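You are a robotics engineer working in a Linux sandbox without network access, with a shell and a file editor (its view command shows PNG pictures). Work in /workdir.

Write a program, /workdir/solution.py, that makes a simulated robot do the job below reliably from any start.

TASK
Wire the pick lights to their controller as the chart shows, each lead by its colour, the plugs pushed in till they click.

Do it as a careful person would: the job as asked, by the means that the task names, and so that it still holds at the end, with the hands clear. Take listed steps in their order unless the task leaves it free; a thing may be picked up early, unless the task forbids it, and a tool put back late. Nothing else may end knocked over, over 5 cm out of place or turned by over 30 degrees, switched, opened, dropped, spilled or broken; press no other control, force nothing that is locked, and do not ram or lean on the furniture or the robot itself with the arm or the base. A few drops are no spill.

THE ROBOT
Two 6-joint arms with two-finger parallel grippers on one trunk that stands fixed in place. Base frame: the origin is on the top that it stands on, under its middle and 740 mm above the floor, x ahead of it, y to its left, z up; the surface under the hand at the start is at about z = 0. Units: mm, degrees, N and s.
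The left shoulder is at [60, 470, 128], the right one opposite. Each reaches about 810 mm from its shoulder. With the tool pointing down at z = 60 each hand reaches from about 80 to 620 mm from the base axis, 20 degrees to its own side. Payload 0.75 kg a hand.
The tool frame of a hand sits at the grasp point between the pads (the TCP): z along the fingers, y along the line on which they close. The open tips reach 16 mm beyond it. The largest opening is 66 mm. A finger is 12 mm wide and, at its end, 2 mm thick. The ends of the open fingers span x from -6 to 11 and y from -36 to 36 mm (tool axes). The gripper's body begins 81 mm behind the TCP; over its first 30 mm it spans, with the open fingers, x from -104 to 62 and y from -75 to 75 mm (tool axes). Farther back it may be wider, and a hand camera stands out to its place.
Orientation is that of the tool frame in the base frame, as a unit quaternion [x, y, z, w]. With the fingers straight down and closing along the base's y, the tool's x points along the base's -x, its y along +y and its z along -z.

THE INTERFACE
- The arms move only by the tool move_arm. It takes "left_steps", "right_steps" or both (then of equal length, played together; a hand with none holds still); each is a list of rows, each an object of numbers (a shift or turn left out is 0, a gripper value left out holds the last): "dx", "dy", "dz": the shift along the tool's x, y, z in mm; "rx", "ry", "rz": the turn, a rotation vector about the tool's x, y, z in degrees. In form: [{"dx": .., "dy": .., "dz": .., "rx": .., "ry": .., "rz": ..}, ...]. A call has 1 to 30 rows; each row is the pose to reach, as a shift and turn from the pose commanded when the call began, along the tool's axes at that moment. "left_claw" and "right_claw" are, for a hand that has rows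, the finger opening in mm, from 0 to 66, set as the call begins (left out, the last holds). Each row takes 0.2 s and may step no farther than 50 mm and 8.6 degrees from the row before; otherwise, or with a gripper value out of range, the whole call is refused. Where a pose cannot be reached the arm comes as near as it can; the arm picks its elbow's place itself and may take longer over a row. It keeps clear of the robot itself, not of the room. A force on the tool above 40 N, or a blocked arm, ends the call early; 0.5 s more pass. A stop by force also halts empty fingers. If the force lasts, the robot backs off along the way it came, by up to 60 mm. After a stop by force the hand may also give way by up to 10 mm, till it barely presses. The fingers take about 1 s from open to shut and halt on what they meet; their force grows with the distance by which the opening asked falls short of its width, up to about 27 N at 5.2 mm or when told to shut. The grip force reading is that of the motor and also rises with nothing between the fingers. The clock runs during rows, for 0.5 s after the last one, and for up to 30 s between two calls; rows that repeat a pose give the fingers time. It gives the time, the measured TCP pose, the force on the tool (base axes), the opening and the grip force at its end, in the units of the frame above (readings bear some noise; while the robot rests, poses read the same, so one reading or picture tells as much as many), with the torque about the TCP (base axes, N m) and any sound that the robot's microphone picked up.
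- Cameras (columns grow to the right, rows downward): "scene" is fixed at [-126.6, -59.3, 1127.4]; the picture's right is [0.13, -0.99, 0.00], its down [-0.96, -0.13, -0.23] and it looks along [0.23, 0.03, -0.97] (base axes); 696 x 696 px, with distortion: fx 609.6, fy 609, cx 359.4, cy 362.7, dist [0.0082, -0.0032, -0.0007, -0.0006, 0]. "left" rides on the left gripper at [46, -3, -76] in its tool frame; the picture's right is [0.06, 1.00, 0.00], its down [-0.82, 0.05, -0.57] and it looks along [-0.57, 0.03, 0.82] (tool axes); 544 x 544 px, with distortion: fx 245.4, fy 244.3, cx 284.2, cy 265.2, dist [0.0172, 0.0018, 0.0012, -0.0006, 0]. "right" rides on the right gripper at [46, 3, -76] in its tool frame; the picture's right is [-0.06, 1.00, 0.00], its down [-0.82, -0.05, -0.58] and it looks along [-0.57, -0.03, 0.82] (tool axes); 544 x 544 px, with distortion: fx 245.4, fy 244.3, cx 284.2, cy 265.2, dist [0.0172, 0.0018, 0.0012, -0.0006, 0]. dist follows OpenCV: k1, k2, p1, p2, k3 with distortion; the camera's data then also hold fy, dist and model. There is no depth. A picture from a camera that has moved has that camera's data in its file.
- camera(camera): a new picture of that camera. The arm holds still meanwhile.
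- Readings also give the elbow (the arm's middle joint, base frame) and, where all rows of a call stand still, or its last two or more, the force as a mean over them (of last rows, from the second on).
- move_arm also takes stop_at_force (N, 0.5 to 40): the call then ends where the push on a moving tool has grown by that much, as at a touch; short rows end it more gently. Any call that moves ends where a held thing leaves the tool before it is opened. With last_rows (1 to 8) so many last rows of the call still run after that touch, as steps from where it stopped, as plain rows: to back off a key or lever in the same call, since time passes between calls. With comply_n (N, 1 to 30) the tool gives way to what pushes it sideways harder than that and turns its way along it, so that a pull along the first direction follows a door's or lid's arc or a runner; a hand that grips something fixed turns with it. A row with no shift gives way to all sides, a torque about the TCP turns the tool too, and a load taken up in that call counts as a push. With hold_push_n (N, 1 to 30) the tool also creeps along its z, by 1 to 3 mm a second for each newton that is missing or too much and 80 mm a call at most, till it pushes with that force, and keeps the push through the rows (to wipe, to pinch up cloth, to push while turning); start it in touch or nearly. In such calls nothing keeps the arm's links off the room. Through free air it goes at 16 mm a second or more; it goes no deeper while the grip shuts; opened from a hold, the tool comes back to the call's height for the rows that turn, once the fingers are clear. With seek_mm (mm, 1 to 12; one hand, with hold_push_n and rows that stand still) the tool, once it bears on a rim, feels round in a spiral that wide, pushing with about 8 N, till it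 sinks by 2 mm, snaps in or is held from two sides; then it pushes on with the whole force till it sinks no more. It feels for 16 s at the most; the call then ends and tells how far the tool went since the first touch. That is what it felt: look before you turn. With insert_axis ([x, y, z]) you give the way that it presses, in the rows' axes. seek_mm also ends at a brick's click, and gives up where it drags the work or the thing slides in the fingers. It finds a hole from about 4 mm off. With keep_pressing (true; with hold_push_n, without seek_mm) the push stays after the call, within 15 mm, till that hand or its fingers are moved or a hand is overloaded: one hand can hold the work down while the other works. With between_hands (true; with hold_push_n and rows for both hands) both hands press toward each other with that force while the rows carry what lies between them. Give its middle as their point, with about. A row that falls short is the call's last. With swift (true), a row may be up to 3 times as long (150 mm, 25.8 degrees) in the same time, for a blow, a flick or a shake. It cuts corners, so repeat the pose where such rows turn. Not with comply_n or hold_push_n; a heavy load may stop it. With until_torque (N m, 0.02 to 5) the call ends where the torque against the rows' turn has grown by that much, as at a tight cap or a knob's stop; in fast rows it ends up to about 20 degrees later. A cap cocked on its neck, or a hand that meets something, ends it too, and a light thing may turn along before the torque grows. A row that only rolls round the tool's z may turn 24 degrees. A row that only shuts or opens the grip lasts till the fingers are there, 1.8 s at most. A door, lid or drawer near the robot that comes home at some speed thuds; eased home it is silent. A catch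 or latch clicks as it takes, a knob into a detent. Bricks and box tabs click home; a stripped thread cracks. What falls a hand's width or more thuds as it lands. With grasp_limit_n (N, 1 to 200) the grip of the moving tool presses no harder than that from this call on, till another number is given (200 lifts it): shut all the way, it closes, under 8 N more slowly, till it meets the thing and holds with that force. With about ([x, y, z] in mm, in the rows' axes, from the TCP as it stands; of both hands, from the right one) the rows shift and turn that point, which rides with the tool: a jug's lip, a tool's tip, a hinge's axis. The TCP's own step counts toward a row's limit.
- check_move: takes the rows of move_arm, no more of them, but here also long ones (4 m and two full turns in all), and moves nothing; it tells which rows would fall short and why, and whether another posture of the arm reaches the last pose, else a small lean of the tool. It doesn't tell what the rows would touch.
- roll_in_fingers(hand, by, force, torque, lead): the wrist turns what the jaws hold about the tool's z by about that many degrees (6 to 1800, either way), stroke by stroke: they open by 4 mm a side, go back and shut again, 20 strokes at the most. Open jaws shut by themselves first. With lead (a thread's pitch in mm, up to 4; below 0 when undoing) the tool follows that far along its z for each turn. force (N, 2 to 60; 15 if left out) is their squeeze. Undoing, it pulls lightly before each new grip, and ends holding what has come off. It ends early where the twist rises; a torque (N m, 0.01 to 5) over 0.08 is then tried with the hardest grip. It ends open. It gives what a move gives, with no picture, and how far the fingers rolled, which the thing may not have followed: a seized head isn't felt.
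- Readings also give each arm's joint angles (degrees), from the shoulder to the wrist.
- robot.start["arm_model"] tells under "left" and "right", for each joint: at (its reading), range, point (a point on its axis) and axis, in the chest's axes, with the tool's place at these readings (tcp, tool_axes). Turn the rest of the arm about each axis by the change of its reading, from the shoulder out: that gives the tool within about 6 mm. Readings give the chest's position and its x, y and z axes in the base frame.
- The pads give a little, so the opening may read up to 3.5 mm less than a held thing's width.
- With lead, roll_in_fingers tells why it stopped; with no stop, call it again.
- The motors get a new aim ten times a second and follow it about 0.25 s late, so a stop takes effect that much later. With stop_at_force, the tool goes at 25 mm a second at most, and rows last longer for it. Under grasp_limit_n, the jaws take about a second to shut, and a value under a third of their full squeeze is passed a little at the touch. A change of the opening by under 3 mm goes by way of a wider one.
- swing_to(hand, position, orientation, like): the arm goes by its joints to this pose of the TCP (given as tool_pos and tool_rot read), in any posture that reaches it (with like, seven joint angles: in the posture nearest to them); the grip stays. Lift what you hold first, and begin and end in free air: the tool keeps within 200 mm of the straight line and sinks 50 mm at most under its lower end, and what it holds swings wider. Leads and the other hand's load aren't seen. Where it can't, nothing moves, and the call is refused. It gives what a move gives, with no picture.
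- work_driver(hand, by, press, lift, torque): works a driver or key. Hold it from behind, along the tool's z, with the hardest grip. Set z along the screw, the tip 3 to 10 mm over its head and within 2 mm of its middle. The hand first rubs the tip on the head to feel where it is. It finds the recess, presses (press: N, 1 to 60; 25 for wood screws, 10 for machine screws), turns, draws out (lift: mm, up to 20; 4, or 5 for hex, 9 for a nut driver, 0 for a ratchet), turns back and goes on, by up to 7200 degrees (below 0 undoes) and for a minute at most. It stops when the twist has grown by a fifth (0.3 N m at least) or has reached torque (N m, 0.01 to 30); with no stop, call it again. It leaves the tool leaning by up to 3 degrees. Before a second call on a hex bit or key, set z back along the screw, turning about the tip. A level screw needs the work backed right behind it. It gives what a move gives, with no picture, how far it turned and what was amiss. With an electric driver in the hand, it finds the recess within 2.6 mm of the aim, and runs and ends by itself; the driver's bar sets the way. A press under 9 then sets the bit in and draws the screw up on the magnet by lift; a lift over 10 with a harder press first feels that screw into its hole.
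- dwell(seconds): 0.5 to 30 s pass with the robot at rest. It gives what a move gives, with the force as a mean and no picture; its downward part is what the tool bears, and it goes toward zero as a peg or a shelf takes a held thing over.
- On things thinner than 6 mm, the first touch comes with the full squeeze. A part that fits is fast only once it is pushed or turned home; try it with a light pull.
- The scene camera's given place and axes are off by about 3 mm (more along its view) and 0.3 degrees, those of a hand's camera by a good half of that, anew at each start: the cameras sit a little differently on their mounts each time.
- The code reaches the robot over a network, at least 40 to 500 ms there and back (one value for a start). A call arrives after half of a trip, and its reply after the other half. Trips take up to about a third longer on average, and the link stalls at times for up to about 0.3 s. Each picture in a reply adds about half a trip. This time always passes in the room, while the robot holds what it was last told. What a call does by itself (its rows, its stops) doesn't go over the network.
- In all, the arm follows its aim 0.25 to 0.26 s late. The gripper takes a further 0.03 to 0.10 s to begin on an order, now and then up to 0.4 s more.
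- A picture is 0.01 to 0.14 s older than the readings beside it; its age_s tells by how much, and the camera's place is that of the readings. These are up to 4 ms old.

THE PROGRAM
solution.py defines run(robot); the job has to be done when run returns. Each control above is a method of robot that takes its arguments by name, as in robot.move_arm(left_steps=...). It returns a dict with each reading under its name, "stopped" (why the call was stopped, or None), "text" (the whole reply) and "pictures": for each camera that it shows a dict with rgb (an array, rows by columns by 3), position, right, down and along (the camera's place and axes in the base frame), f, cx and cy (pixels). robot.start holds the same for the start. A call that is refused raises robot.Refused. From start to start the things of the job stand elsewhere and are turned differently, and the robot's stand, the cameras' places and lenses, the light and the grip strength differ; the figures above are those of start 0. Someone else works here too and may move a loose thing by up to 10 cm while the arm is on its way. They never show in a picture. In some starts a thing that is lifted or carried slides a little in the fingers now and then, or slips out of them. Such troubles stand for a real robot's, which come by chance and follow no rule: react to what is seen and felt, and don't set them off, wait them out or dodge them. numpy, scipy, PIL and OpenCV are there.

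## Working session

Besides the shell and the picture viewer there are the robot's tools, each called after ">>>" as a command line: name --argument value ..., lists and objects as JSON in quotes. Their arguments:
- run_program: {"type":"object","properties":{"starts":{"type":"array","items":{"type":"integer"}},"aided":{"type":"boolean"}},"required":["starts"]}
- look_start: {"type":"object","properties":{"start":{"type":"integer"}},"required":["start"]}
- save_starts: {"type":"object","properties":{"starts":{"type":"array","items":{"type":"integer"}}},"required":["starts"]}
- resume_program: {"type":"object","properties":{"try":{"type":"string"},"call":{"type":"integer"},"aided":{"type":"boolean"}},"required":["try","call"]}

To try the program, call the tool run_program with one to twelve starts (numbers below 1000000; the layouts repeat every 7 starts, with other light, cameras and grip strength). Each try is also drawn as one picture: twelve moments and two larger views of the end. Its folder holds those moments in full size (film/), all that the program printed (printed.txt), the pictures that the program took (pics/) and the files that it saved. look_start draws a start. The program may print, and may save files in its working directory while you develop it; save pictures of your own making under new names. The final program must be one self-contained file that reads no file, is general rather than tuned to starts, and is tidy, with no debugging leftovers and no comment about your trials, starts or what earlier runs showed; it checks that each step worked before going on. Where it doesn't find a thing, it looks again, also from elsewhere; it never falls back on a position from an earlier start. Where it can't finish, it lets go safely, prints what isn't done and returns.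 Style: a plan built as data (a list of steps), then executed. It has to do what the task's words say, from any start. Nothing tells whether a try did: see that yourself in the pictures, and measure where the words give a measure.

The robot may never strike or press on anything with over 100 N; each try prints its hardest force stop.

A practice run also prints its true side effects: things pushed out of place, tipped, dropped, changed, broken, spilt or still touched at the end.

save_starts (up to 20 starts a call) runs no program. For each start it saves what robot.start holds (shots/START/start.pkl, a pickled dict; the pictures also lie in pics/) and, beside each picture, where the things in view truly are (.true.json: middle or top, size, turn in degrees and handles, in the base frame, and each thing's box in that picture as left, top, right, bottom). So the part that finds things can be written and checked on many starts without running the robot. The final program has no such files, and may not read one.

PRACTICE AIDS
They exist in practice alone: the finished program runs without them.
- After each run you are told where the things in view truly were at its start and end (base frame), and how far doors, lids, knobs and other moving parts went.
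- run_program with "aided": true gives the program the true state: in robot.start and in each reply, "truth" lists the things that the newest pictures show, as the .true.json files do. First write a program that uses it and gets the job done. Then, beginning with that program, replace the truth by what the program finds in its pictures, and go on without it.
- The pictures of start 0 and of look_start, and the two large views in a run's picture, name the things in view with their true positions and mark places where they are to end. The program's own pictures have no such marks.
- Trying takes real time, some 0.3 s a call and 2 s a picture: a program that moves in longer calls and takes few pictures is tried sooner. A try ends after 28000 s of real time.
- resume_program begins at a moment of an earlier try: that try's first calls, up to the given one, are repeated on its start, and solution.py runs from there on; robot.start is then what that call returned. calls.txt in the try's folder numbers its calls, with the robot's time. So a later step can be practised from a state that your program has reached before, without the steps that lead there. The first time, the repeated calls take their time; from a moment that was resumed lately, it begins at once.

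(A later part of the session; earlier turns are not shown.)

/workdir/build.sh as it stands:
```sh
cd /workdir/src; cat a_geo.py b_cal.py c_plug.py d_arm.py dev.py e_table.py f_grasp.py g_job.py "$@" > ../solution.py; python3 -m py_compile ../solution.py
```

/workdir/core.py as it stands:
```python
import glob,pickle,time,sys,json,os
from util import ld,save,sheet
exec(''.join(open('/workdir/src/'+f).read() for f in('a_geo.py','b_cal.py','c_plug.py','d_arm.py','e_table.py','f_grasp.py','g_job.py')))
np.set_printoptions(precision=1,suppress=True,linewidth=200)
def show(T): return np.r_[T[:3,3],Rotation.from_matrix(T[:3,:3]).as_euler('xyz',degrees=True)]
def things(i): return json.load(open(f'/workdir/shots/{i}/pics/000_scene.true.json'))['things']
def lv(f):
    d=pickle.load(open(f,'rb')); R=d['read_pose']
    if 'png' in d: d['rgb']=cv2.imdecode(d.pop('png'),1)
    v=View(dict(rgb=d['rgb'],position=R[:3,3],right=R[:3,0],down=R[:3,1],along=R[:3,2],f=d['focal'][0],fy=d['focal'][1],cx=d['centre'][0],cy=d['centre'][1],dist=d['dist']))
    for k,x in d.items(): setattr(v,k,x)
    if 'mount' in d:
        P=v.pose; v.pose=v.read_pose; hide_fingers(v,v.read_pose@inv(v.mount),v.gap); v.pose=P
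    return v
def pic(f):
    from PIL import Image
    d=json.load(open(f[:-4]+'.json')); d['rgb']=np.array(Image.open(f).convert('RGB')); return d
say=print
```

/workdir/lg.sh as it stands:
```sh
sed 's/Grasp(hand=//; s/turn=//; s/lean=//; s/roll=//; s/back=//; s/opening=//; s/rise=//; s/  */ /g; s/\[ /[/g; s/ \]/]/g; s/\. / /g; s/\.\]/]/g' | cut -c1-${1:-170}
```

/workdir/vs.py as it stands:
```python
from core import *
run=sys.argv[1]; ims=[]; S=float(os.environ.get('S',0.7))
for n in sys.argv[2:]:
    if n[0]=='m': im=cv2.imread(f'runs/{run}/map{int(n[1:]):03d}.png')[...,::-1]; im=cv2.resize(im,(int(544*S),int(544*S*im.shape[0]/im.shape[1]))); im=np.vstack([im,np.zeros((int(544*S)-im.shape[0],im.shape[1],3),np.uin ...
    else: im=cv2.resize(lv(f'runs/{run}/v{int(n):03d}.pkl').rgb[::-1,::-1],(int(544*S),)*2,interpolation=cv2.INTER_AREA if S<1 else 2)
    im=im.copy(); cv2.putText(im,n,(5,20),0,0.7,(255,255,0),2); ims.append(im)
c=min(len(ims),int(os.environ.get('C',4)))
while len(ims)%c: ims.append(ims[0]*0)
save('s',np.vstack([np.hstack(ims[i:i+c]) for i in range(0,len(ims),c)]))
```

```bash
cd /workdir; for s in 117 111 105 119 120 121 123 118 122; do echo == $s; grep "^left \|^right \|^{\|missed" runs/020_start$s/log.txt | head -7 | sed 's/{.*}//' | sh lg.sh 150 | awk '/missed/{printf "miss%d ", gsub(/\), /,"")/2+0.5; next}{print}'; done; python3 vs.py 020_start117 0 1 2 3 4 5 6 7
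```

```text
== 117
 [252.2 -21.3 0 3.6 321.9 165.5 0 -159.8 -308.8]
miss2 miss2 right [0.8 0.2 0 -2.7 -1.6 2.9 0.6 1.2 -1.9 0.1 -0.1 -0] [240.9 -31.9 -0.1 -0.1 321.9 165.5 0 -169.7 -316.1]
miss2 miss2 right [0.8 0.2 -0.1 -2.7 -1.6 2.9 0.6 1.3 -2.2 0.1 -0.1 -0] [240.8 -31.5 0.5 -0.1 321.9 165.5 0 -169.9 -316.2]
== 111
 [240.9 6.6 0 -3.8 319.2 159.9 0 -146 -275.9]
miss4 miss2 right [-0.6 0.3 -0.3 0.5 0.1 0.5 -1.1 0.3 0.7 -0.1 0.1 0.1] [237.2 -29.1 1 -0.4 319.2 159.9 0 -169.6 -291.2]
miss2 miss2 right [-0.6 0.3 -0.3 0.5 0 0.4 -1.1 0.3 0.9 -0.1 0.1 0.1] [237.3 -29.2 1.2 -0.4 319.2 159.9 0 -169.7 -291.2]
== 105
 [227.8 -10.1 0 -0.2 324.7 165.9 0 -157.5 -303.8]
miss2 miss0 right [0.5 0.3 0.4 -4.1 0.4 -0.6 -0.4 -0.8 -2.2 -0.2 -0.2 -0.1] [237.6 -37 0.1 -0.8 324.7 165.9 0 -169.9 -330]
miss1 miss1 left [0.3 0 -0.4 0.4 -1.4 -0.5 -1.8 -0.1 2.2 -0.1 -0.1 0] [235.9 -33.9 1.1 -0.5 329.7 162 0 -169.9 -330.1]
== 119
 [230.1 -12.9 0 -0.2 324.7 166 0 -157.8 -304.3]
miss0 miss0 right [0.5 0.4 0.2 -4.3 0.6 -0.5 -0 0.5 -0.6 -0.3 0 0] [238.6 -36.5 0.7 -0.8 324.7 166 0 -170 -330.1]
miss0 miss0 left [0.4 0 -0.2 0.3 -1.7 -0.4 0.3 -0.5 -0.1 -0.2 0.1 0] [236.7 -33.9 0.8 -0.5 329.7 169.5 0 -170.1 -330.2]
== 120
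 [235.2 -36 0 -0.3 330.2 171.5 0 -169.2 -331.1]
miss0 miss0 right [-0.1 -0.5 0.1 0.1 0.3 0.5 1.6 1.8 0 0.1 -0 -0.1] [234.4 -29.2 1 -0.1 330.2 171.5 0 -170.1 -330.4]
miss0 miss0 left [-0.1 -0.1 0.2 0 0.7 0.6 -0.1 -0.1 -2.6 -0.2 -0 -0] [232.6 -29.6 -0.2 0.1 330 169.8 0 -170.3 -330.5]
== 121
 [245.3 -34.3 0 1.4 331.8 171.6 0 -167.6 -326]
miss0 miss0 right [0 0.1 -0.4 0.5 0.6 -0.5 0.7 -0.9 1.6 -0.1 -0.1 -0.1] [232.7 -28.7 1.1 0.1 331.8 171.6 0 -170 -330.1]
miss0 miss0 left [-0.6 -0.5 0.3 1.7 0.7 -1.3 0.3 -0.5 2.6 0.1 0.1 0.1] [232.2 -30.1 0 0.1 330.3 170.1 0 -170.1 -330]
== 123
 [246.2 -36.5 0 0.4 330.9 171.8 0 -169.3 -331.3]
miss0 miss0 right [0.1 0.4 0 -1.5 -1.3 -0.9 -0.3 -1.1 -0.5 0.1 -0.1 -0] [241.8 -32.6 -0.4 -0.4 330.9 171.8 0 -169.9 -329.8]
miss0 miss0 left [-1.2 0.2 0.1 1.9 1.4 0 -2.3 0.3 -1.3 -0.2 0.1 0.1] [234.5 -30.4 -1.2 0.6 330.2 169.8 0 -170 -329.9]
== 118
 [226.7 -34.8 0 -0.2 329.8 170.5 0 -168.5 -328.2]
miss0 miss0 right [-0 0.1 0 0.7 0.2 0.6 0.3 -0.1 -0.8 -0.2 0 0] [232.1 -28.6 -0.2 0.2 329.8 170.5 0 -170 -330.2]
miss0 miss0 left [-0.7 -0.7 -0 3.9 -1.5 2.8 0.6 0.2 3.5 0.1 -0.3 -0.3] [236.8 -32.8 0.3 -0.4 330.6 170.4 0 -169.7 -329.8]
== 122
 [245.1 -20.7 0 -0.5 334.9 171.2 0 -173.1 -335.1]
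miss0 miss0 right [-0.4 -0.2 0 1.5 1.3 1.4 1.3 -0.5 -1.3 0.1 -0.1 -0.1] [230.3 -28.9 0.3 0.1 334.9 171.2 -0 -170.3 -330.2]
miss0 miss0 left [0.5 -0.2 0 -0 -0.7 1.2 1 0.4 2 -0.3 0.1 0] [233.9 -31.1 0.3 -0.4 330 170.1 -0 -170.2 -330.1]
```

View /workdir/v/s.png

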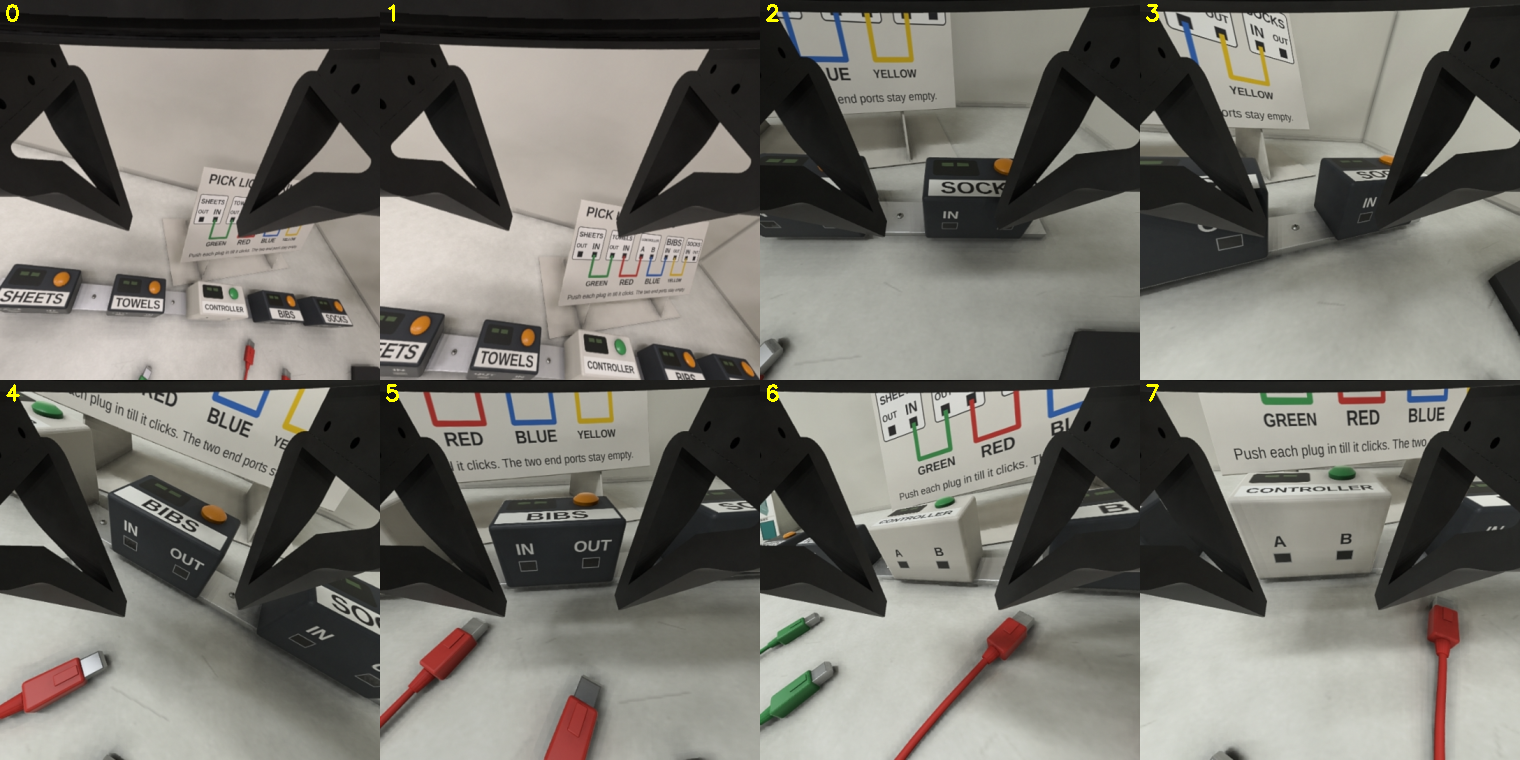

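```bash
cd /workdir; for s in 118 119 120 121 123; do grep "port seen" runs/020_start$s/log.txt | awk '{printf "%s ", substr($3,1,1)} END{print ""}'; done; grep -n "  pick \|in port\|TROUB\|lay down\|in hand\|STEP" runs/020_start122/log.txt | sed -n 28,62p | sh lg.sh 120; grep -n -B4 "no longer" runs/020_start122/log.txt | head -12 | sh lg.sh 120
```

```text
T T F T T T T T F 
F F F T T T F T F T 
F T T T F T F T 
T T F F T T T T F T 
F T T F T T T T 
281: in hand [5.9 0.4 -13.1 1.2 26.3 2.5] tips [-12.6 0.1 4] 0.39
282: lay down [140 250 6.9 0 0 0]
293: pick green [135.5 240 6.9 0 0 -10] 'left', 0, 15, 0, 5, 30, 1)
306: in hand [-2.1 -0.9 -5.4 -5.6 42.3 -6.8] tips [-2.8 0.7 -1.4] 0.25
307: lay down [150 300 6.9 0 0 0]
318: pick green [159.5 163.5 6.9 0 0 -90] 'left', 0, 15, 10, 5, 30, 1)
331: in hand [0.7 0.4 0.7 -1.2 -3.6 0.7] tips [-6.1 -0.3 -3.3] 0.43
336: in hand [-0.6 -0.9 1.4 -1.7 4.3 -1.1] tips [-5.2 0.7 -5.1] 0.30
338: lay down [140 170 6.8 0 0 0]
370: pick green [116 264 6.6 0 0 -10] 'left', 0, 15, 0, 5, 30, 1)
383: in hand [6.3 -2.1 -14.2 -0.3 6.6 -5.1] tips [-12.6 1.1 12.8] 0.32
384: lay down [140 270 6.6 0 0 0]
395: pick green [146 171 6.6 0 0 -30] 'left', 0, 15, 0, 5, 30, 1)
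408: in hand [-7.4 0.3 -0.5 5.3 63.1 8.1] tips [4.1 -0.6 0.6] 0.30
409: lay down [140 170 6.6 0 0 0]
420: pick green [125 262.5 6.6 0 0 -10] 'left', 0, 15, 0, 5, 30, 1)
433: in hand [-0.4 -0.3 -1.5 -0.1 17.1 -1.3] tips [1.1 0.3 -2.5] 0.25
434: lay down [140 270 6.6 0 0 0]
445: pick green [138.5 271.5 6.6 0 0 0] 'left', 0, 15, 0, 5, 30, 1)
458: in hand [-0.7 -0.5 2 0.5 -1.3 -1] tips [-4.3 0.4 -6] 0.23
459: lay down [140 270 6.6 0 0 0]
470: pick green [141.5 268.5 6.6 0 0 0] 'left', 0, 15, 0, 5, 30, 1)
483: in hand [-2.2 -1.1 -8.5 -1.6 15.6 -6.5] tips [1.1 1.2 3.1] 0.25
484: lay down [140 270 6.6 0 0 0]
495: pick green [141.5 271.5 6.6 0 0 0] 'left', 0, 15, 0, 5, 30, 1)
508: in hand [-5.1 0.3 -5.6 4.7 71.9 6.4] tips [0.8 -0.4 5.7] 0.25
509: lay down [140 270 6.6 0 0 0]
520: pick green [140 271.5 6.6 0 0 0] 'left', 0, 15, 0, 5, 30, 1)
533: in hand [-0.1 2.2 -9 -1 9.9 9.4] tips [-6.2 -1.4 2.6] 0.23
534: lay down [140 270 6.6 0 0 0]
545: pick green [141.5 268.5 6.6 0 0 0] 'left', 0, 15, 0, 5, 30, 1)
558: in hand [0.3 0 1.9 -0.6 -2.4 -0] tips [-0.2 0 -6] 0.25
559: lay down [140 270 6.6 0 0 0]
563:TROUBLE Trouble('INJECTED drop green [137 269 72]')
572: pick green [149 168 6.6 0 0 -30] 'left', 0, 15, 0, 5, 30, 1)
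687- view 137
688- plug red [152 -58.5 -80] 0.92
689- plug red [143 -33 130] 0.86
690- hover [150.9 -56.2 8.2 -15.4 2.9 -74.8] 0.23
691:TROUBLE Trouble('the red plug is no longer where it was seen')
--
702- view 140
703- plug red [153.5 -55.5 -70] 0.91
704- plug red [132.5 -42 170] 0.68
705- hover [145.5 -45 10.3 -10.6 57.3 151.2] 0.32
706:TROUBLE Trouble('the red plug is no longer where it was seen')
--
```

```bash
cd /workdir; sed -n '200,340p' runs/020_start122/log.txt | grep "view\|  pick\|lay\|in hand\|near\|hover\|STEP\|pick .* gap 1[0-9]" | sh lg.sh 120 | head -70
```

```text
 in hand [-0.4 -0.5 1.4 -0.6 -0.3 -0.7] tips [-3.2 0.5 -5.9] 0.61
 view 43
 in hand [-0.5 0.3 1.2 -0.3 4.1 0.1] tips [-2.2 0.2 -7.2] 0.48
 view 44
STEP make room for the green lead
 view 45
 view 46
 pick blue [72.5 243 6.9 0 0 40] 'left', 0, 15, 0, 5, 30, 1)
 view 47
 hover [74.7 243 6.2 0.1 -0.1 36.7] 0.70
 view 48
 near [75.2 243.3 6 -0.6 0.2 36.7] 0.61 'left', 0, 15, 0, 1, 23, 1)
218 l pick [75 243 18] err [0 0 0 -0 0 -0] F [-0 1 7] gap 14.9
219 l pick [70 239 46] err [-0.8 -1.6 1.1 -0.4 -0.1 0.3] F [1 -1 -4] gap 14.9
 view 49
 in hand [-1.4 -0.3 1.4 -1.6 0.3 0] tips [1.3 0.5 -5.9] 0.54
 lay down [40 260 6.9 0 0 0]
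223 l lay_down [39 260 20] err [0.8 -1.2 0.3 0.1 -0 -0.1] F [-1 -1 3] gap 14.9
 view 50
 view 51
STEP plug in both ends of the green lead
 pick green [77 124.5 6.9 0 0 -40] 'left', 0, 15, 0, 5, 30, 1)
 view 52
 hover [79.6 126 7 1.9 3 -35.6] 0.75
 view 53
 near [79.8 125.9 6.6 1.6 1.8 -35.8] 0.57 'left', 0, 15, 0, 5, 30, 1)
242 l pick [77 129 19] err [0 0 0 -0 0 0] F [0 -2 5] gap 14.9
243 l pick [72 132 47] err [-0.7 -1.6 0.7 -0.5 -0.1 -0.2] F [-0 -1 -4] gap 14.9
 view 54
 in hand [5.9 0.4 -13.1 1.2 26.3 2.5] tips [-12.6 0.1 4] 0.39
 lay down [140 250 6.9 0 0 0]
247 l lay_down [135 250 20] err [-2.4 -0.8 0.1 0.4 -0.1 -0.3] F [-3 2 9] gap 15.0
 view 55
 view 56
 pick green [135.5 240 6.9 0 0 -10] 'left', 0, 15, 0, 5, 30, 1)
 view 57
 hover [136.3 240.6 8.6 10.4 3.3 -5.1] 0.71
 view 58
 near [136 240.6 9.1 9.8 3.7 -5.2] 0.63 'left', 0, 15, 0, 5, 30, 1)
264 l pick [131 241 21] err [0 0 0 0 0 -0] F [0 -1 2] gap 15.0
265 l pick [125 242 49] err [0.2 -1.5 2.3 -0.6 0.1 -0.2] F [-0 -0 -4] gap 15.0
 view 59
 in hand [-2.1 -0.9 -5.4 -5.6 42.3 -6.8] tips [-2.8 0.7 -1.4] 0.25
 lay down [150 300 6.9 0 0 0]
268 l lay_down [145 300 20] err [-1.1 -0.8 0.5 0.4 -0.3 -0.4] F [-4 5 19] gap 15.0
 view 60
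 view 61
 pick green [159.5 163.5 6.9 0 0 -90] 'left', 0, 15, 10, 5, 30, 1)
 view 62
 hover [160.8 164 7.5 1.1 3.2 -86.9] 0.80
 view 63
 near [160.7 164.2 7.6 1.3 2.2 -86.9] 0.77 'left', 0, 15, 10, 5, 30, 1)
288 l pick [157 169 21] err [0 0 0 0 0 0] F [-0 -1 3] gap 15.2
290 l pick [156 175 49] err [-0.5 -1.3 2.1 -0.7 -0.2 -0.3] F [1 -0 -4] gap 15.2
 view 64
 in hand [0.7 0.4 0.7 -1.2 -3.6 0.7] tips [-6.1 -0.3 -3.3] 0.43
 view 65
 in hand [-0.6 -0.9 1.4 -1.7 4.3 -1.1] tips [-5.2 0.7 -5.1] 0.30
 lay down [140 170 6.8 0 0 0]
301 l lay_down [135 170 20] err [0.8 -0 -0.2 0 -0.3 -0.5] F [-2 1 8] gap 15.1
```

```bash
cd /workdir/src; ls -la; wc -l *.py; cat build.sh; cat core.py; cat vs.py; cat lg.sh
```

```text
total 128
drwxr-xr-x 2 agent agent  4096 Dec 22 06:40 .
drwxr-xr-x 9 agent agent  4096 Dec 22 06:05 ..
-rw-r--r-- 1 agent agent  7340 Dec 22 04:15 a_geo.py
-rw-r--r-- 1 agent agent 12929 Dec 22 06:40 b_cal.py
-rw-r--r-- 1 agent agent  3757 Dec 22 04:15 c_plug.py
-rw-r--r-- 1 agent agent  9018 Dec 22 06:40 d_arm.py
-rw-r--r-- 1 agent agent  1955 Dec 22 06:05 dev.py
-rw-r--r-- 1 agent agent  4619 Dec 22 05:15 e_table.py
-rw-r--r-- 1 agent agent  2480 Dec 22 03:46 exp0.py
-rw-r--r-- 1 agent agent  4403 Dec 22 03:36 exp1.py
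-rw-r--r-- 1 agent agent  2339 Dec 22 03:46 exp2.py
-rw-r--r-- 1 agent agent   999 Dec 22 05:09 exp3.py
-rw-r--r-- 1 agent agent  4337 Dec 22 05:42 exp4.py
-rw-r--r-- 1 agent agent   227 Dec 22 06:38 exp5.py
-rw-r--r-- 1 agent agent  3697 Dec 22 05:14 f_grasp.py
-rw-r--r-- 1 agent agent  2520 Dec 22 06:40 faults.py
-rw-r--r-- 1 agent agent 26955 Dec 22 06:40 g_job.py
  182 a_geo.py
  259 b_cal.py
   72 c_plug.py
  179 d_arm.py
   26 dev.py
   87 e_table.py
   34 exp0.py
   62 exp1.py
   34 exp2.py
   13 exp3.py
   18 exp4.py
    4 exp5.py
   72 f_grasp.py
   50 faults.py
  498 g_job.py
 1590 totalcat: build.sh: No such file or directory
cat: core.py: No such file or directory
cat: vs.py: No such file or directory
cat: lg.sh: No such file or directory
```

```bash
cd /workdir/src; cat a_geo.py b_cal.py
```

```text
"""Wires the pick lights to their controller as the chart shows. Units: mm, degrees, N."""
import contextlib
import itertools
from collections import namedtuple

import cv2
import numpy as np
from scipy.spatial.transform import Rotation

# ---------------------------------------------------------------- poses (4 x 4 matrices)


def pose(place=(0, 0, 0), turn=(0, 0, 0)):
    matrix = np.eye(4)
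    matrix[:3, :3] = cv2.Rodrigues(np.radians(np.array(turn, float)))[0]
    matrix[:3, 3] = place
    return matrix


def frame(place, rotation):
    matrix = pose(place)
    matrix[:3, :3] = rotation.as_matrix()
    return matrix


def inv(matrix):
    return np.linalg.inv(matrix)


def apply(matrix, points):
    return np.asarray(points, float) @ matrix[:3, :3].T + matrix[:3, 3]


def turn_of(matrix):
    return Rotation.from_matrix(matrix[:3, :3]).as_rotvec(degrees=True)


def difference(to, start):
    """Shift and turn, along the base axes, that lead from one pose to another."""
    return np.r_[to[:3, 3] - start[:3, 3], turn_of(to @ inv(start))]


def moved(matrix, change):
    """The pose shifted and turned about its own origin, along the base axes."""
    result = pose(turn=change[3:]) @ matrix
    result[:3, 3] = matrix[:3, 3] + change[:3]
    return result


def flat(x, y, z, heading=0.0):
    return pose((x, y, z), (0, 0, heading))


def heading_of(matrix):
    return np.degrees(np.arctan2(matrix[1, 0], matrix[0, 0]))


def screws(axes, points):
    """Twists, as columns, of one degree about each axis through its point."""
    axes = np.radians(axes)
    return np.c_[np.cross(points, axes), axes].T


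def own_twists(matrix):
    """Twists of a shift along and a turn about each of a frame's own axes."""
    axes = matrix[:3, :3].T
    return np.c_[np.r_[axes.T, np.zeros((3, 3))], screws(axes, matrix[:3, 3])]


def unit(vectors):
    return vectors / (np.linalg.norm(vectors, axis=-1, keepdims=True) + 1e-9)


# ---------------------------------------------------------------- pictures

GAMMA = 2.2
# Hue, its tolerance and the least saturation of each colour.
COLOURS = {"green": (134, 28, 0.32), "red": (2, 16, 0.42), "blue": (220, 20, 0.42),
           "yellow": (47, 10, 0.5), "orange": (32, 8, 0.55)}


def sample(image, pixels, mode=cv2.INTER_CUBIC):
    pixels = pixels.astype(np.float32)
    return cv2.remap(image, pixels[..., 0], pixels[..., 1], mode, borderMode=cv2.BORDER_CONSTANT)


class View:
    """A picture with its lens and the pose of its camera."""

    def __init__(self, picture):
        self.rgb = picture["rgb"]
        axes = np.array([picture["right"], picture["down"], picture["along"]]).T
        self.pose = self.read_pose = frame(picture["position"], Rotation.from_matrix(axes))
        self.focal = np.array([picture["f"], picture.get("fy", picture["f"])])
        self.centre = np.array([picture["cx"], picture["cy"]])
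        self.dist = np.array(picture.get("dist", np.zeros(5)), float)
        self.light = cv2.GaussianBlur((self.rgb.astype(np.float32) / 255) ** GAMMA, (0, 0), 0.6)
        self.gray = self.light.mean(2)
        self.free = np.ones(self.gray.shape, np.uint8)
        self.hsv = cv2.cvtColor(cv2.GaussianBlur(self.balanced(), (0, 0), 0.7), cv2.COLOR_RGB2HSV)
        self.masks = {}

    def balanced(self):
        values = self.rgb[::3, ::3].reshape(-1, 3).astype(np.float32) + 1
        values = values[values.max(1) < 254]
        values = values[values.max(1) >= np.percentile(values.max(1), 70)]
        white = np.median(values / values.mean(1, keepdims=True), 0)
        return self.rgb.astype(np.float32) / 255 / white

    def mask(self, colour):
        if colour not in self.masks:
            hue, tolerance, least = COLOURS[colour]
            h, s, v = np.moveaxis(self.hsv, -1, 0)
            near = np.abs((h - hue + 180) % 360 - 180) < tolerance
            self.masks[colour] = (near & (s > least) & (s * v > 0.06)).astype(np.float32)
        return self.masks[colour]

    def local(self, points):
        return (points - self.pose[:3, 3]) @ self.pose[:3, :3]

    def project(self, points):
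        local = self.local(points)
        x, y = (local[..., i] / np.maximum(local[..., 2], 1) for i in (0, 1))
        k1, k2, p1, p2, k3 = self.dist
        r2 = np.minimum(x * x + y * y, 4)
        k = 1 + r2 * (k1 + r2 * (k2 + r2 * k3))
        bent = [x * k + 2 * p1 * x * y + p2 * (r2 + 2 * x * x), y * k + p1 * (r2 + 2 * y * y) + 2 * p2 * x * y]
        return np.stack(bent, -1) * self.focal + self.centre

    def rays(self, pixels):
        lens = np.array([[self.focal[0], 0, self.centre[0]], [0, self.focal[1], self.centre[1]], [0, 0, 1]])
        plain = cv2.undistortPoints(np.array(pixels, float).reshape(-1, 1, 2), lens, self.dist).reshape(-1, 2)
        return unit(np.c_[plain, np.ones(len(plain))]) @ self.pose[:3, :3].T

    def at_height(self, pixels, z):
        rays, eye = self.rays(pixels), self.pose[:3, 3]
        return eye + rays * ((z - eye[2]) / np.minimum(rays[:, 2:], -1e-3))

    def shows(self, points):
        """Which of the points lie in the picture and are not behind the fingers."""
        pixels = self.project(points).reshape(1, -1, 2).clip(-9, 9999)
        free = np.concatenate([sample(self.free, part, cv2.INTER_NEAREST)[0]
                               for part in np.array_split(pixels, pixels.shape[1] // 30000 + 1, 1)])
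        return (free.reshape(points.shape[:-1]) > 0) & (self.local(points)[..., 2] > 20)

    def normals(self, edges):
        """Pixels of edge points, and the picture's direction across each edge."""
        pixels = self.project(edges[:, :3])
        along = self.project(edges[:, :3] + 0.3 * edges[:, 6:9]) - pixels
        side = self.project(edges[:, :3] + 0.3 * edges[:, 3:6]) - pixels
        normals = unit(along[:, ::-1] * [1, -1])
        return pixels, normals * np.sign((normals * side).sum(1, keepdims=True))

    def misfit(self, points, pixels, normals):
        """How far points lie from their edges in the picture, and how a twist of them changes that."""
        across = lambda shift: ((self.project(points + shift) - pixels) * normals).sum(1)
        error = across(0)
        slope = np.stack([(across(0.01 * axis) - error) / 0.01 for axis in np.eye(3)], 1)
        return error, np.c_[slope, np.cross(points, slope)]


def placed(matrix, edges):
    """Edge rows (point, side, tangent, flag) carried into another frame."""
    turn = matrix[:3, :3].T
    return np.c_[apply(matrix, edges[:, :3]), edges[:, 3:6] @ turn, edges[:, 6:9] @ turn, edges[:, 9:]]


def peaks(strength, allowed, offsets):
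    """For each profile: the offset of its best peak, the peak's height, and whether it is a true peak."""
    best = np.argmax(strength * allowed * (1 - 0.3 * (offsets / offsets[-1]) ** 2), 1)
    inner = best.clip(1, len(offsets) - 2)
    a, b, c = (strength[np.arange(len(best)), inner + i] for i in (-1, 0, 1))
    fine = np.clip(0.25 * (a - c) / np.minimum(a - 2 * b + c, -1e-9), -0.5, 0.5)
    return offsets[inner] + fine, b, (best == inner) & (b >= a) & (b >= c)


def blobs(mask, least=6):
    """Pixels of each connected patch of a mask."""
    count, labels, stats, _ = cv2.connectedComponentsWithStats(mask.astype(np.uint8))
    return [np.argwhere(labels == i)[:, ::-1].astype(float) for i in range(1, count) if stats[i, 4] >= least]


# ---------------------------------------------------------------- the arms' geometry and the rail

HANDS = ("left", "right")
JOINTS = [0, 1, 3, 4, 5, 6]
BOXES, CONTROLLER = 5, 2
# A box's frame lies on the table under the middle of its face; x points into the box.
PORT_SIDE, PORT_HEIGHT, PORT_SIZE = 26.0, 34.0, (6.82, 4.9)
BUTTON, BUTTON_HEIGHTS = np.array([42.0, -26.0]), (74.0, 85.0)
FINGER_OUTLINE = np.array([[5, 0, 17], [-6, 0, 17], [-32, 0, -47], [-33, 2, -62],
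                           [-33, 80, -62], [18, 80, -31], [18, 18, -31]], float)


class Chain:
    """The kinematics of one arm."""

    def __init__(self, start, hand):
        model = start["arm_model"][hand]
        chest = np.array(start["chest position"])
        self.zero = np.array(model["at"])[JOINTS]
        self.points = np.array(model["point"])[JOINTS] + chest
        self.axes = unit(np.array(model["axis"])[JOINTS])
        self.limits = np.array(model["range"])[JOINTS]
        self.tool = frame(model["tcp"] + chest, Rotation.from_matrix(np.array(model["tool_axes"]).T))

    def forward(self, angles):
        """The tool's pose and the joints' twists."""
        link, axes, points = np.eye(4), [], []
        for axis, point, angle in zip(self.axes, self.points, angles - self.zero):
            axes.append(link[:3, :3] @ axis)
            points.append(apply(link, point))
            step = pose(turn=axis * angle)
            step[:3, 3] = point - step[:3, :3] @ point
            link = link @ step
        return link @ self.tool, screws(np.array(axes), np.array(points))

    def elbow(self, angles):
        place = self.points[2]
        for joint in (1, 0):
            place = self.points[joint] + apply(pose(turn=self.axes[joint] * (angles - self.zero)[joint]),
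                                               place - self.points[joint])
        return place

    def solve(self, target, angles):
        """The joint angles next to the given ones that reach the target, or None."""
        for _ in range(30):
            tool, twists = self.forward(angles)
            slope = np.r_[twists[:3] + np.cross(twists[3:].T, tool[:3, 3]).T, np.degrees(twists[3:])]
            change = np.linalg.lstsq(slope, difference(target, tool), rcond=None)[0]
            angles = angles + change / max(1, np.abs(change).max() / 20)
            if np.abs(change).max() < 1e-3:
                return angles
        return None


def rectangle(middle, wide, high, kind, counts, trim):
    """Edge rows of a rectangle: bright inside (kind 1), dark inside (-1) or a thin bright line (0)."""
    middle, wide, high = (np.array(v, float) for v in (middle, wide, high))
    return np.array([np.r_[middle + sign * out + t * along, -sign * (kind or 1) * unit(out), unit(along), kind == 0]
                     for along, out, count in ((wide, high, counts[0]), (high, wide, counts[1]))
                     for sign in (-1, 1) for t in np.linspace(-trim, trim, count)])


def box_edges(box):
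    """The ports and the name plate of a pick light, or the ports and the display of the controller."""
    if box == CONTROLLER:
        top = rectangle((41.12, 23.1, 83), (0, 23.3, 0), (12.08, 0, 0), -1, (14, 8), 0.7)
    else:
        top = rectangle((13.63, 0, 70), (0, 45, 0), (9.75, 0, 0), 1, (20, 8), 0.85)
    ports = [rectangle((0, side, PORT_HEIGHT), (0, PORT_SIZE[0], 0), (0, 0, PORT_SIZE[1]),
                       -(box == CONTROLLER), (6, 4), 0.7) for side in (PORT_SIDE, -PORT_SIDE)]
    return np.vstack([np.c_[rows, np.tile((box, 3 * box + part), (len(rows), 1))]
                      for part, rows in enumerate([top] + ports)])


RAIL_EDGES = np.vstack([box_edges(box) for box in range(BOXES)])


def hide_fingers(view, tool, gap):
    hidden = np.ones(view.gray.shape, np.uint8)
    hidden[2:-40, 2:-2] = 0
    for side in (-1, 1):
        outline = apply(tool, (FINGER_OUTLINE + [0, gap / 2, 0]) * [1, side, 1])
        cv2.fillPoly(hidden, [view.project(outline).round().astype(np.int32)], 1)
    view.free = 1 - cv2.dilate(hidden, np.ones((9, 9), np.uint8))


def find_buttons(view):
    """The places of the five buttons from left to right: two orange ones on each side of the green one."""
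    def spots(colour, z):
        found = []
        for pixels in blobs(view.mask(colour)):
            points = view.at_height(pixels, z)[:, :2]
            if 2.2 < np.sqrt(np.linalg.eigvalsh(np.cov(points.T)).clip(0)).mean() < 9:
                found.append(points.mean(0))
        return found

    best, least = None, 10.0
    orange = [p for p in spots("orange", BUTTON_HEIGHTS[0]) if np.linalg.norm(p) < 800]
    for green in spots("green", BUTTON_HEIGHTS[1]):
        for four in itertools.combinations(orange[:16], 4):
            row = np.array(sorted(list(four) + [green], key=lambda p: -p[1]))
            gaps = np.linalg.norm(np.diff(row, axis=0), axis=1)
            crooked = np.linalg.svd(row - row.mean(0))[1][1]
            if (row[CONTROLLER] == green).all() and 100 < gaps.min() and gaps.max() < 260 and crooked < least:
                best, least = row, crooked
    return best


def contrast(view, pixels, normals, lines):
    """How strongly the picture shows each edge, a step or a thin line, at each of its trial pixels."""
    at = lambda t: sample(view.gray, (pixels + t * normals[:, None]).clip(-9, 9999))
    strength = np.where(lines[:, None] > 0, 0.8 * (2 * at(0) - at(-1.5) - at(1.5)), at(0.5) - at(-0.5))
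    return strength / (at(0).mean(1, keepdims=True).clip(0) + 0.0014)


def square(reach, step):
    return np.array(list(itertools.product(np.arange(-reach, reach + 0.1, step), repeat=2)))


Sighting = namedtuple("Sighting", "view rows pixels normals")


class Calibration:
    """Joint offsets and camera mount of each arm and the places of the boxes, fitted to the boxes' edges."""
    ARM = {"left": slice(0, 12), "right": slice(12, 24)}
    RAIL, SPACING = slice(24, 28), slice(28, 33)
    SPREAD = np.r_[2 * [1, 1, 1, 3, 3, 3, 1.7, 1.7, 1.7, 0.3, 0.3, 0.3], 20, 20, 1.5, 2, 8, 6, 0.01, 6, 8]
    JITTER = np.array([0.15, 0.15, 0.15, 0.08, 0.08, 0.08, 0.1])

    def __init__(self, chains, buttons):
        self.chains = chains
        left = unit(buttons[0] - buttons[-1])
        ahead = np.array([left[1], -left[0]])
        middle = buttons[CONTROLLER] + ahead * ((buttons - buttons[CONTROLLER]) @ ahead).mean()
        origin = middle - BUTTON[0] * ahead - BUTTON[1] * left
        self.guess = np.r_[np.zeros(24), origin, 0, np.degrees(np.arctan2(ahead[1], ahead[0])),
                           (buttons - buttons[CONTROLLER]) @ left]
        self.values = self.guess.copy()
        self.sightings = []
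        self.information = np.diag(self.SPREAD ** -2.0)

    def offsets(self, hand):
        return self.values[self.ARM[hand]][:6]

    def rail(self):
        return flat(*self.values[self.RAIL])

    def box(self, box):
        return self.rail() @ pose((0, self.values[self.SPACING][box], 0))

    def port(self, port):
        """The frame of a port's mouth; the ports count from the left, two to a box."""
        return self.box(port // 2) @ pose((0, -PORT_SIDE if port % 2 else PORT_SIDE, PORT_HEIGHT))

    def edges(self):
        edges = RAIL_EDGES.copy()
        edges[:, 1] += self.values[self.SPACING][edges[:, 10].astype(int)]
        return placed(self.rail(), edges)

    def place(self, view):
        """Gives a hand camera's view its true pose; returns that pose's twists for the arm's values."""
        values, chain = self.values[self.ARM[view.hand]], self.chains[view.hand]
        view.tool, twists = chain.forward(view.angles + values[:6])
        view.pose = view.tool @ view.mount @ pose(values[6:9], values[9:])
        return np.c_[twists, own_twists(view.pose)]

    def equations(self, sighting, tolerance, noise=0.4):
        """The normal equations of one picture, with that picture's own small errors taken out."""
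        view, count = sighting.view, len(self.values)
        arm, edges = self.place(view), self.edges()[sighting.rows]
        error, wrench = view.misfit(edges[:, :3], sighting.pixels, sighting.normals)
        rail = wrench @ own_twists(self.rail())
        slope = np.zeros((len(error), count + 7))
        slope[:, self.ARM[view.hand]] = -wrench @ arm
        slope[:, self.RAIL] = np.c_[wrench[:, :3], rail[:, 5]]
        slope[np.arange(len(error)), self.SPACING.start + edges[:, 10].astype(int)] = rail[:, 1]
        slope[:, count:] = own = np.c_[wrench @ own_twists(view.pose), 1 - edges[:, 9]]
        rest = error
        for _ in range(3):
            weights = 1 / (1 + (rest / tolerance) ** 2) / noise ** 2
            absorb = np.linalg.solve(own.T * weights @ own + np.diag(self.JITTER ** -2), own.T * weights)
            rest = error - own @ absorb @ error
        shared = slope[:, :count]
        reduced = (shared - own @ absorb @ shared).T * weights
        return reduced @ shared, reduced @ error, rest

    def refit(self):
        for _ in range(2):
            self.information = np.diag(self.SPREAD ** -2.0)
            pull = self.information @ (self.values - self.guess)
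            for sighting in self.sightings:
                matrix, vector, _ = self.equations(sighting, 0.5)
                self.information, pull = self.information + matrix, pull + vector
            self.values = self.values - np.linalg.solve(self.information, pull)

    def measure(self, view, wander):
        """Finds the edges next to where they are expected; each rectangle may first shift as a whole."""
        self.place(view)
        edges = self.edges()
        pixels, normals = view.normals(edges)
        visible = view.shows(edges[:, :3]) & (np.linalg.norm(view.local(edges[:, :3]), axis=1) < 330)
        shifts = square(wander, 1.0)
        for part in np.unique(edges[visible, 11]):
            own = visible & (edges[:, 11] == part)
            score = contrast(view, pixels[own, None] + shifts, normals[own], edges[own, 9]).clip(-0.2, 0.6).sum(0)
            pixels[own] += shifts[score.argmax()]
        offsets = np.arange(-2, 2.1, 0.5)
        strength = contrast(view, pixels[:, None] + normals[:, None] * offsets[:, None], normals, edges[:, 9])
        offset, height, good = peaks(strength, 1, offsets)
        rows = np.flatnonzero(visible & good & (height > 0.11))
        return Sighting(view, rows, (pixels + normals * offset[:, None])[rows], normals[rows]), visible

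    def search(self, view):
        """Finds the boxes in a picture whose pose is still some degrees off."""
        self.place(view)
        edges = self.edges()
        rows = np.flatnonzero((np.linalg.norm(view.project(edges[:, :3]) - view.centre, axis=1) < 190)
                              & (view.local(edges[:, :3])[:, 2] > 30) & (edges[:, 9] == 0))
        if len(rows) < 30:
            return None
        image = cv2.GaussianBlur(16 * np.sqrt(view.gray ** (1 / GAMMA) + 0.016), (0, 0), 1.5)
        slopes = cv2.merge([cv2.Sobel(image, -1, *order) / 8 * view.free for order in ((1, 0), (0, 1))])
        shifts = square(66, 2.0)
        start, best, found = view.pose, -np.inf, None
        toward = edges[rows, :3].mean(0) - start[:3, 3]
        for roll, nearer in itertools.product((-6, -4, -2, 0, 2, 4, 6), (-0.08, -0.04, 0, 0.04, 0.08)):
            view.pose = moved(start, np.r_[nearer * toward, roll * unit(toward)])
            pixels, normals = view.normals(edges[rows])
            score = (sample(slopes, pixels + shifts[:, None], cv2.INTER_LINEAR) * normals).sum(2).clip(-0.3, 0.6).mean(1)
            if score.max() > best:
                best, found = score.max(), Sighting(view, rows, pixels + shifts[score.argmax()], normals)
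        return found

    def add(self, view, search=False):
        """Takes a picture into the fit, if it shows the boxes well; tells whether it did."""
        before = self.values

        def settle(sighting, tolerance, noise):
            for _ in range(3):
                matrix, vector, rest = self.equations(sighting, tolerance, noise)
                pull = vector + self.information @ (self.values - before)
                self.values = self.values - np.linalg.solve(matrix + self.information, pull)
            return rest

        rough = self.search(view) if search else None
        if rough:
            settle(rough, 50, 8)
        for wander, tolerance, noise in ((10, 3, 3), (6, 1.5, 1.5), (2, 0.8, 0.4), (0, 0.5, 0.4), (0, 0.5, 0.4)):
            sighting, visible = self.measure(view, wander)
            matched = sighting.rows[np.abs(settle(sighting, tolerance, noise)) < 0.7] if len(sighting.rows) else []
        ports = RAIL_EDGES[:, 11] % 3 > 0
        good = len(matched) > 0.55 * visible.sum() and ports[matched].sum() > max(15, 0.45 * ports[visible].sum())
        if good:
            self.sightings.append(sighting)
            self.refit()
        else:
            self.values = before
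        self.place(view)
        return good
```

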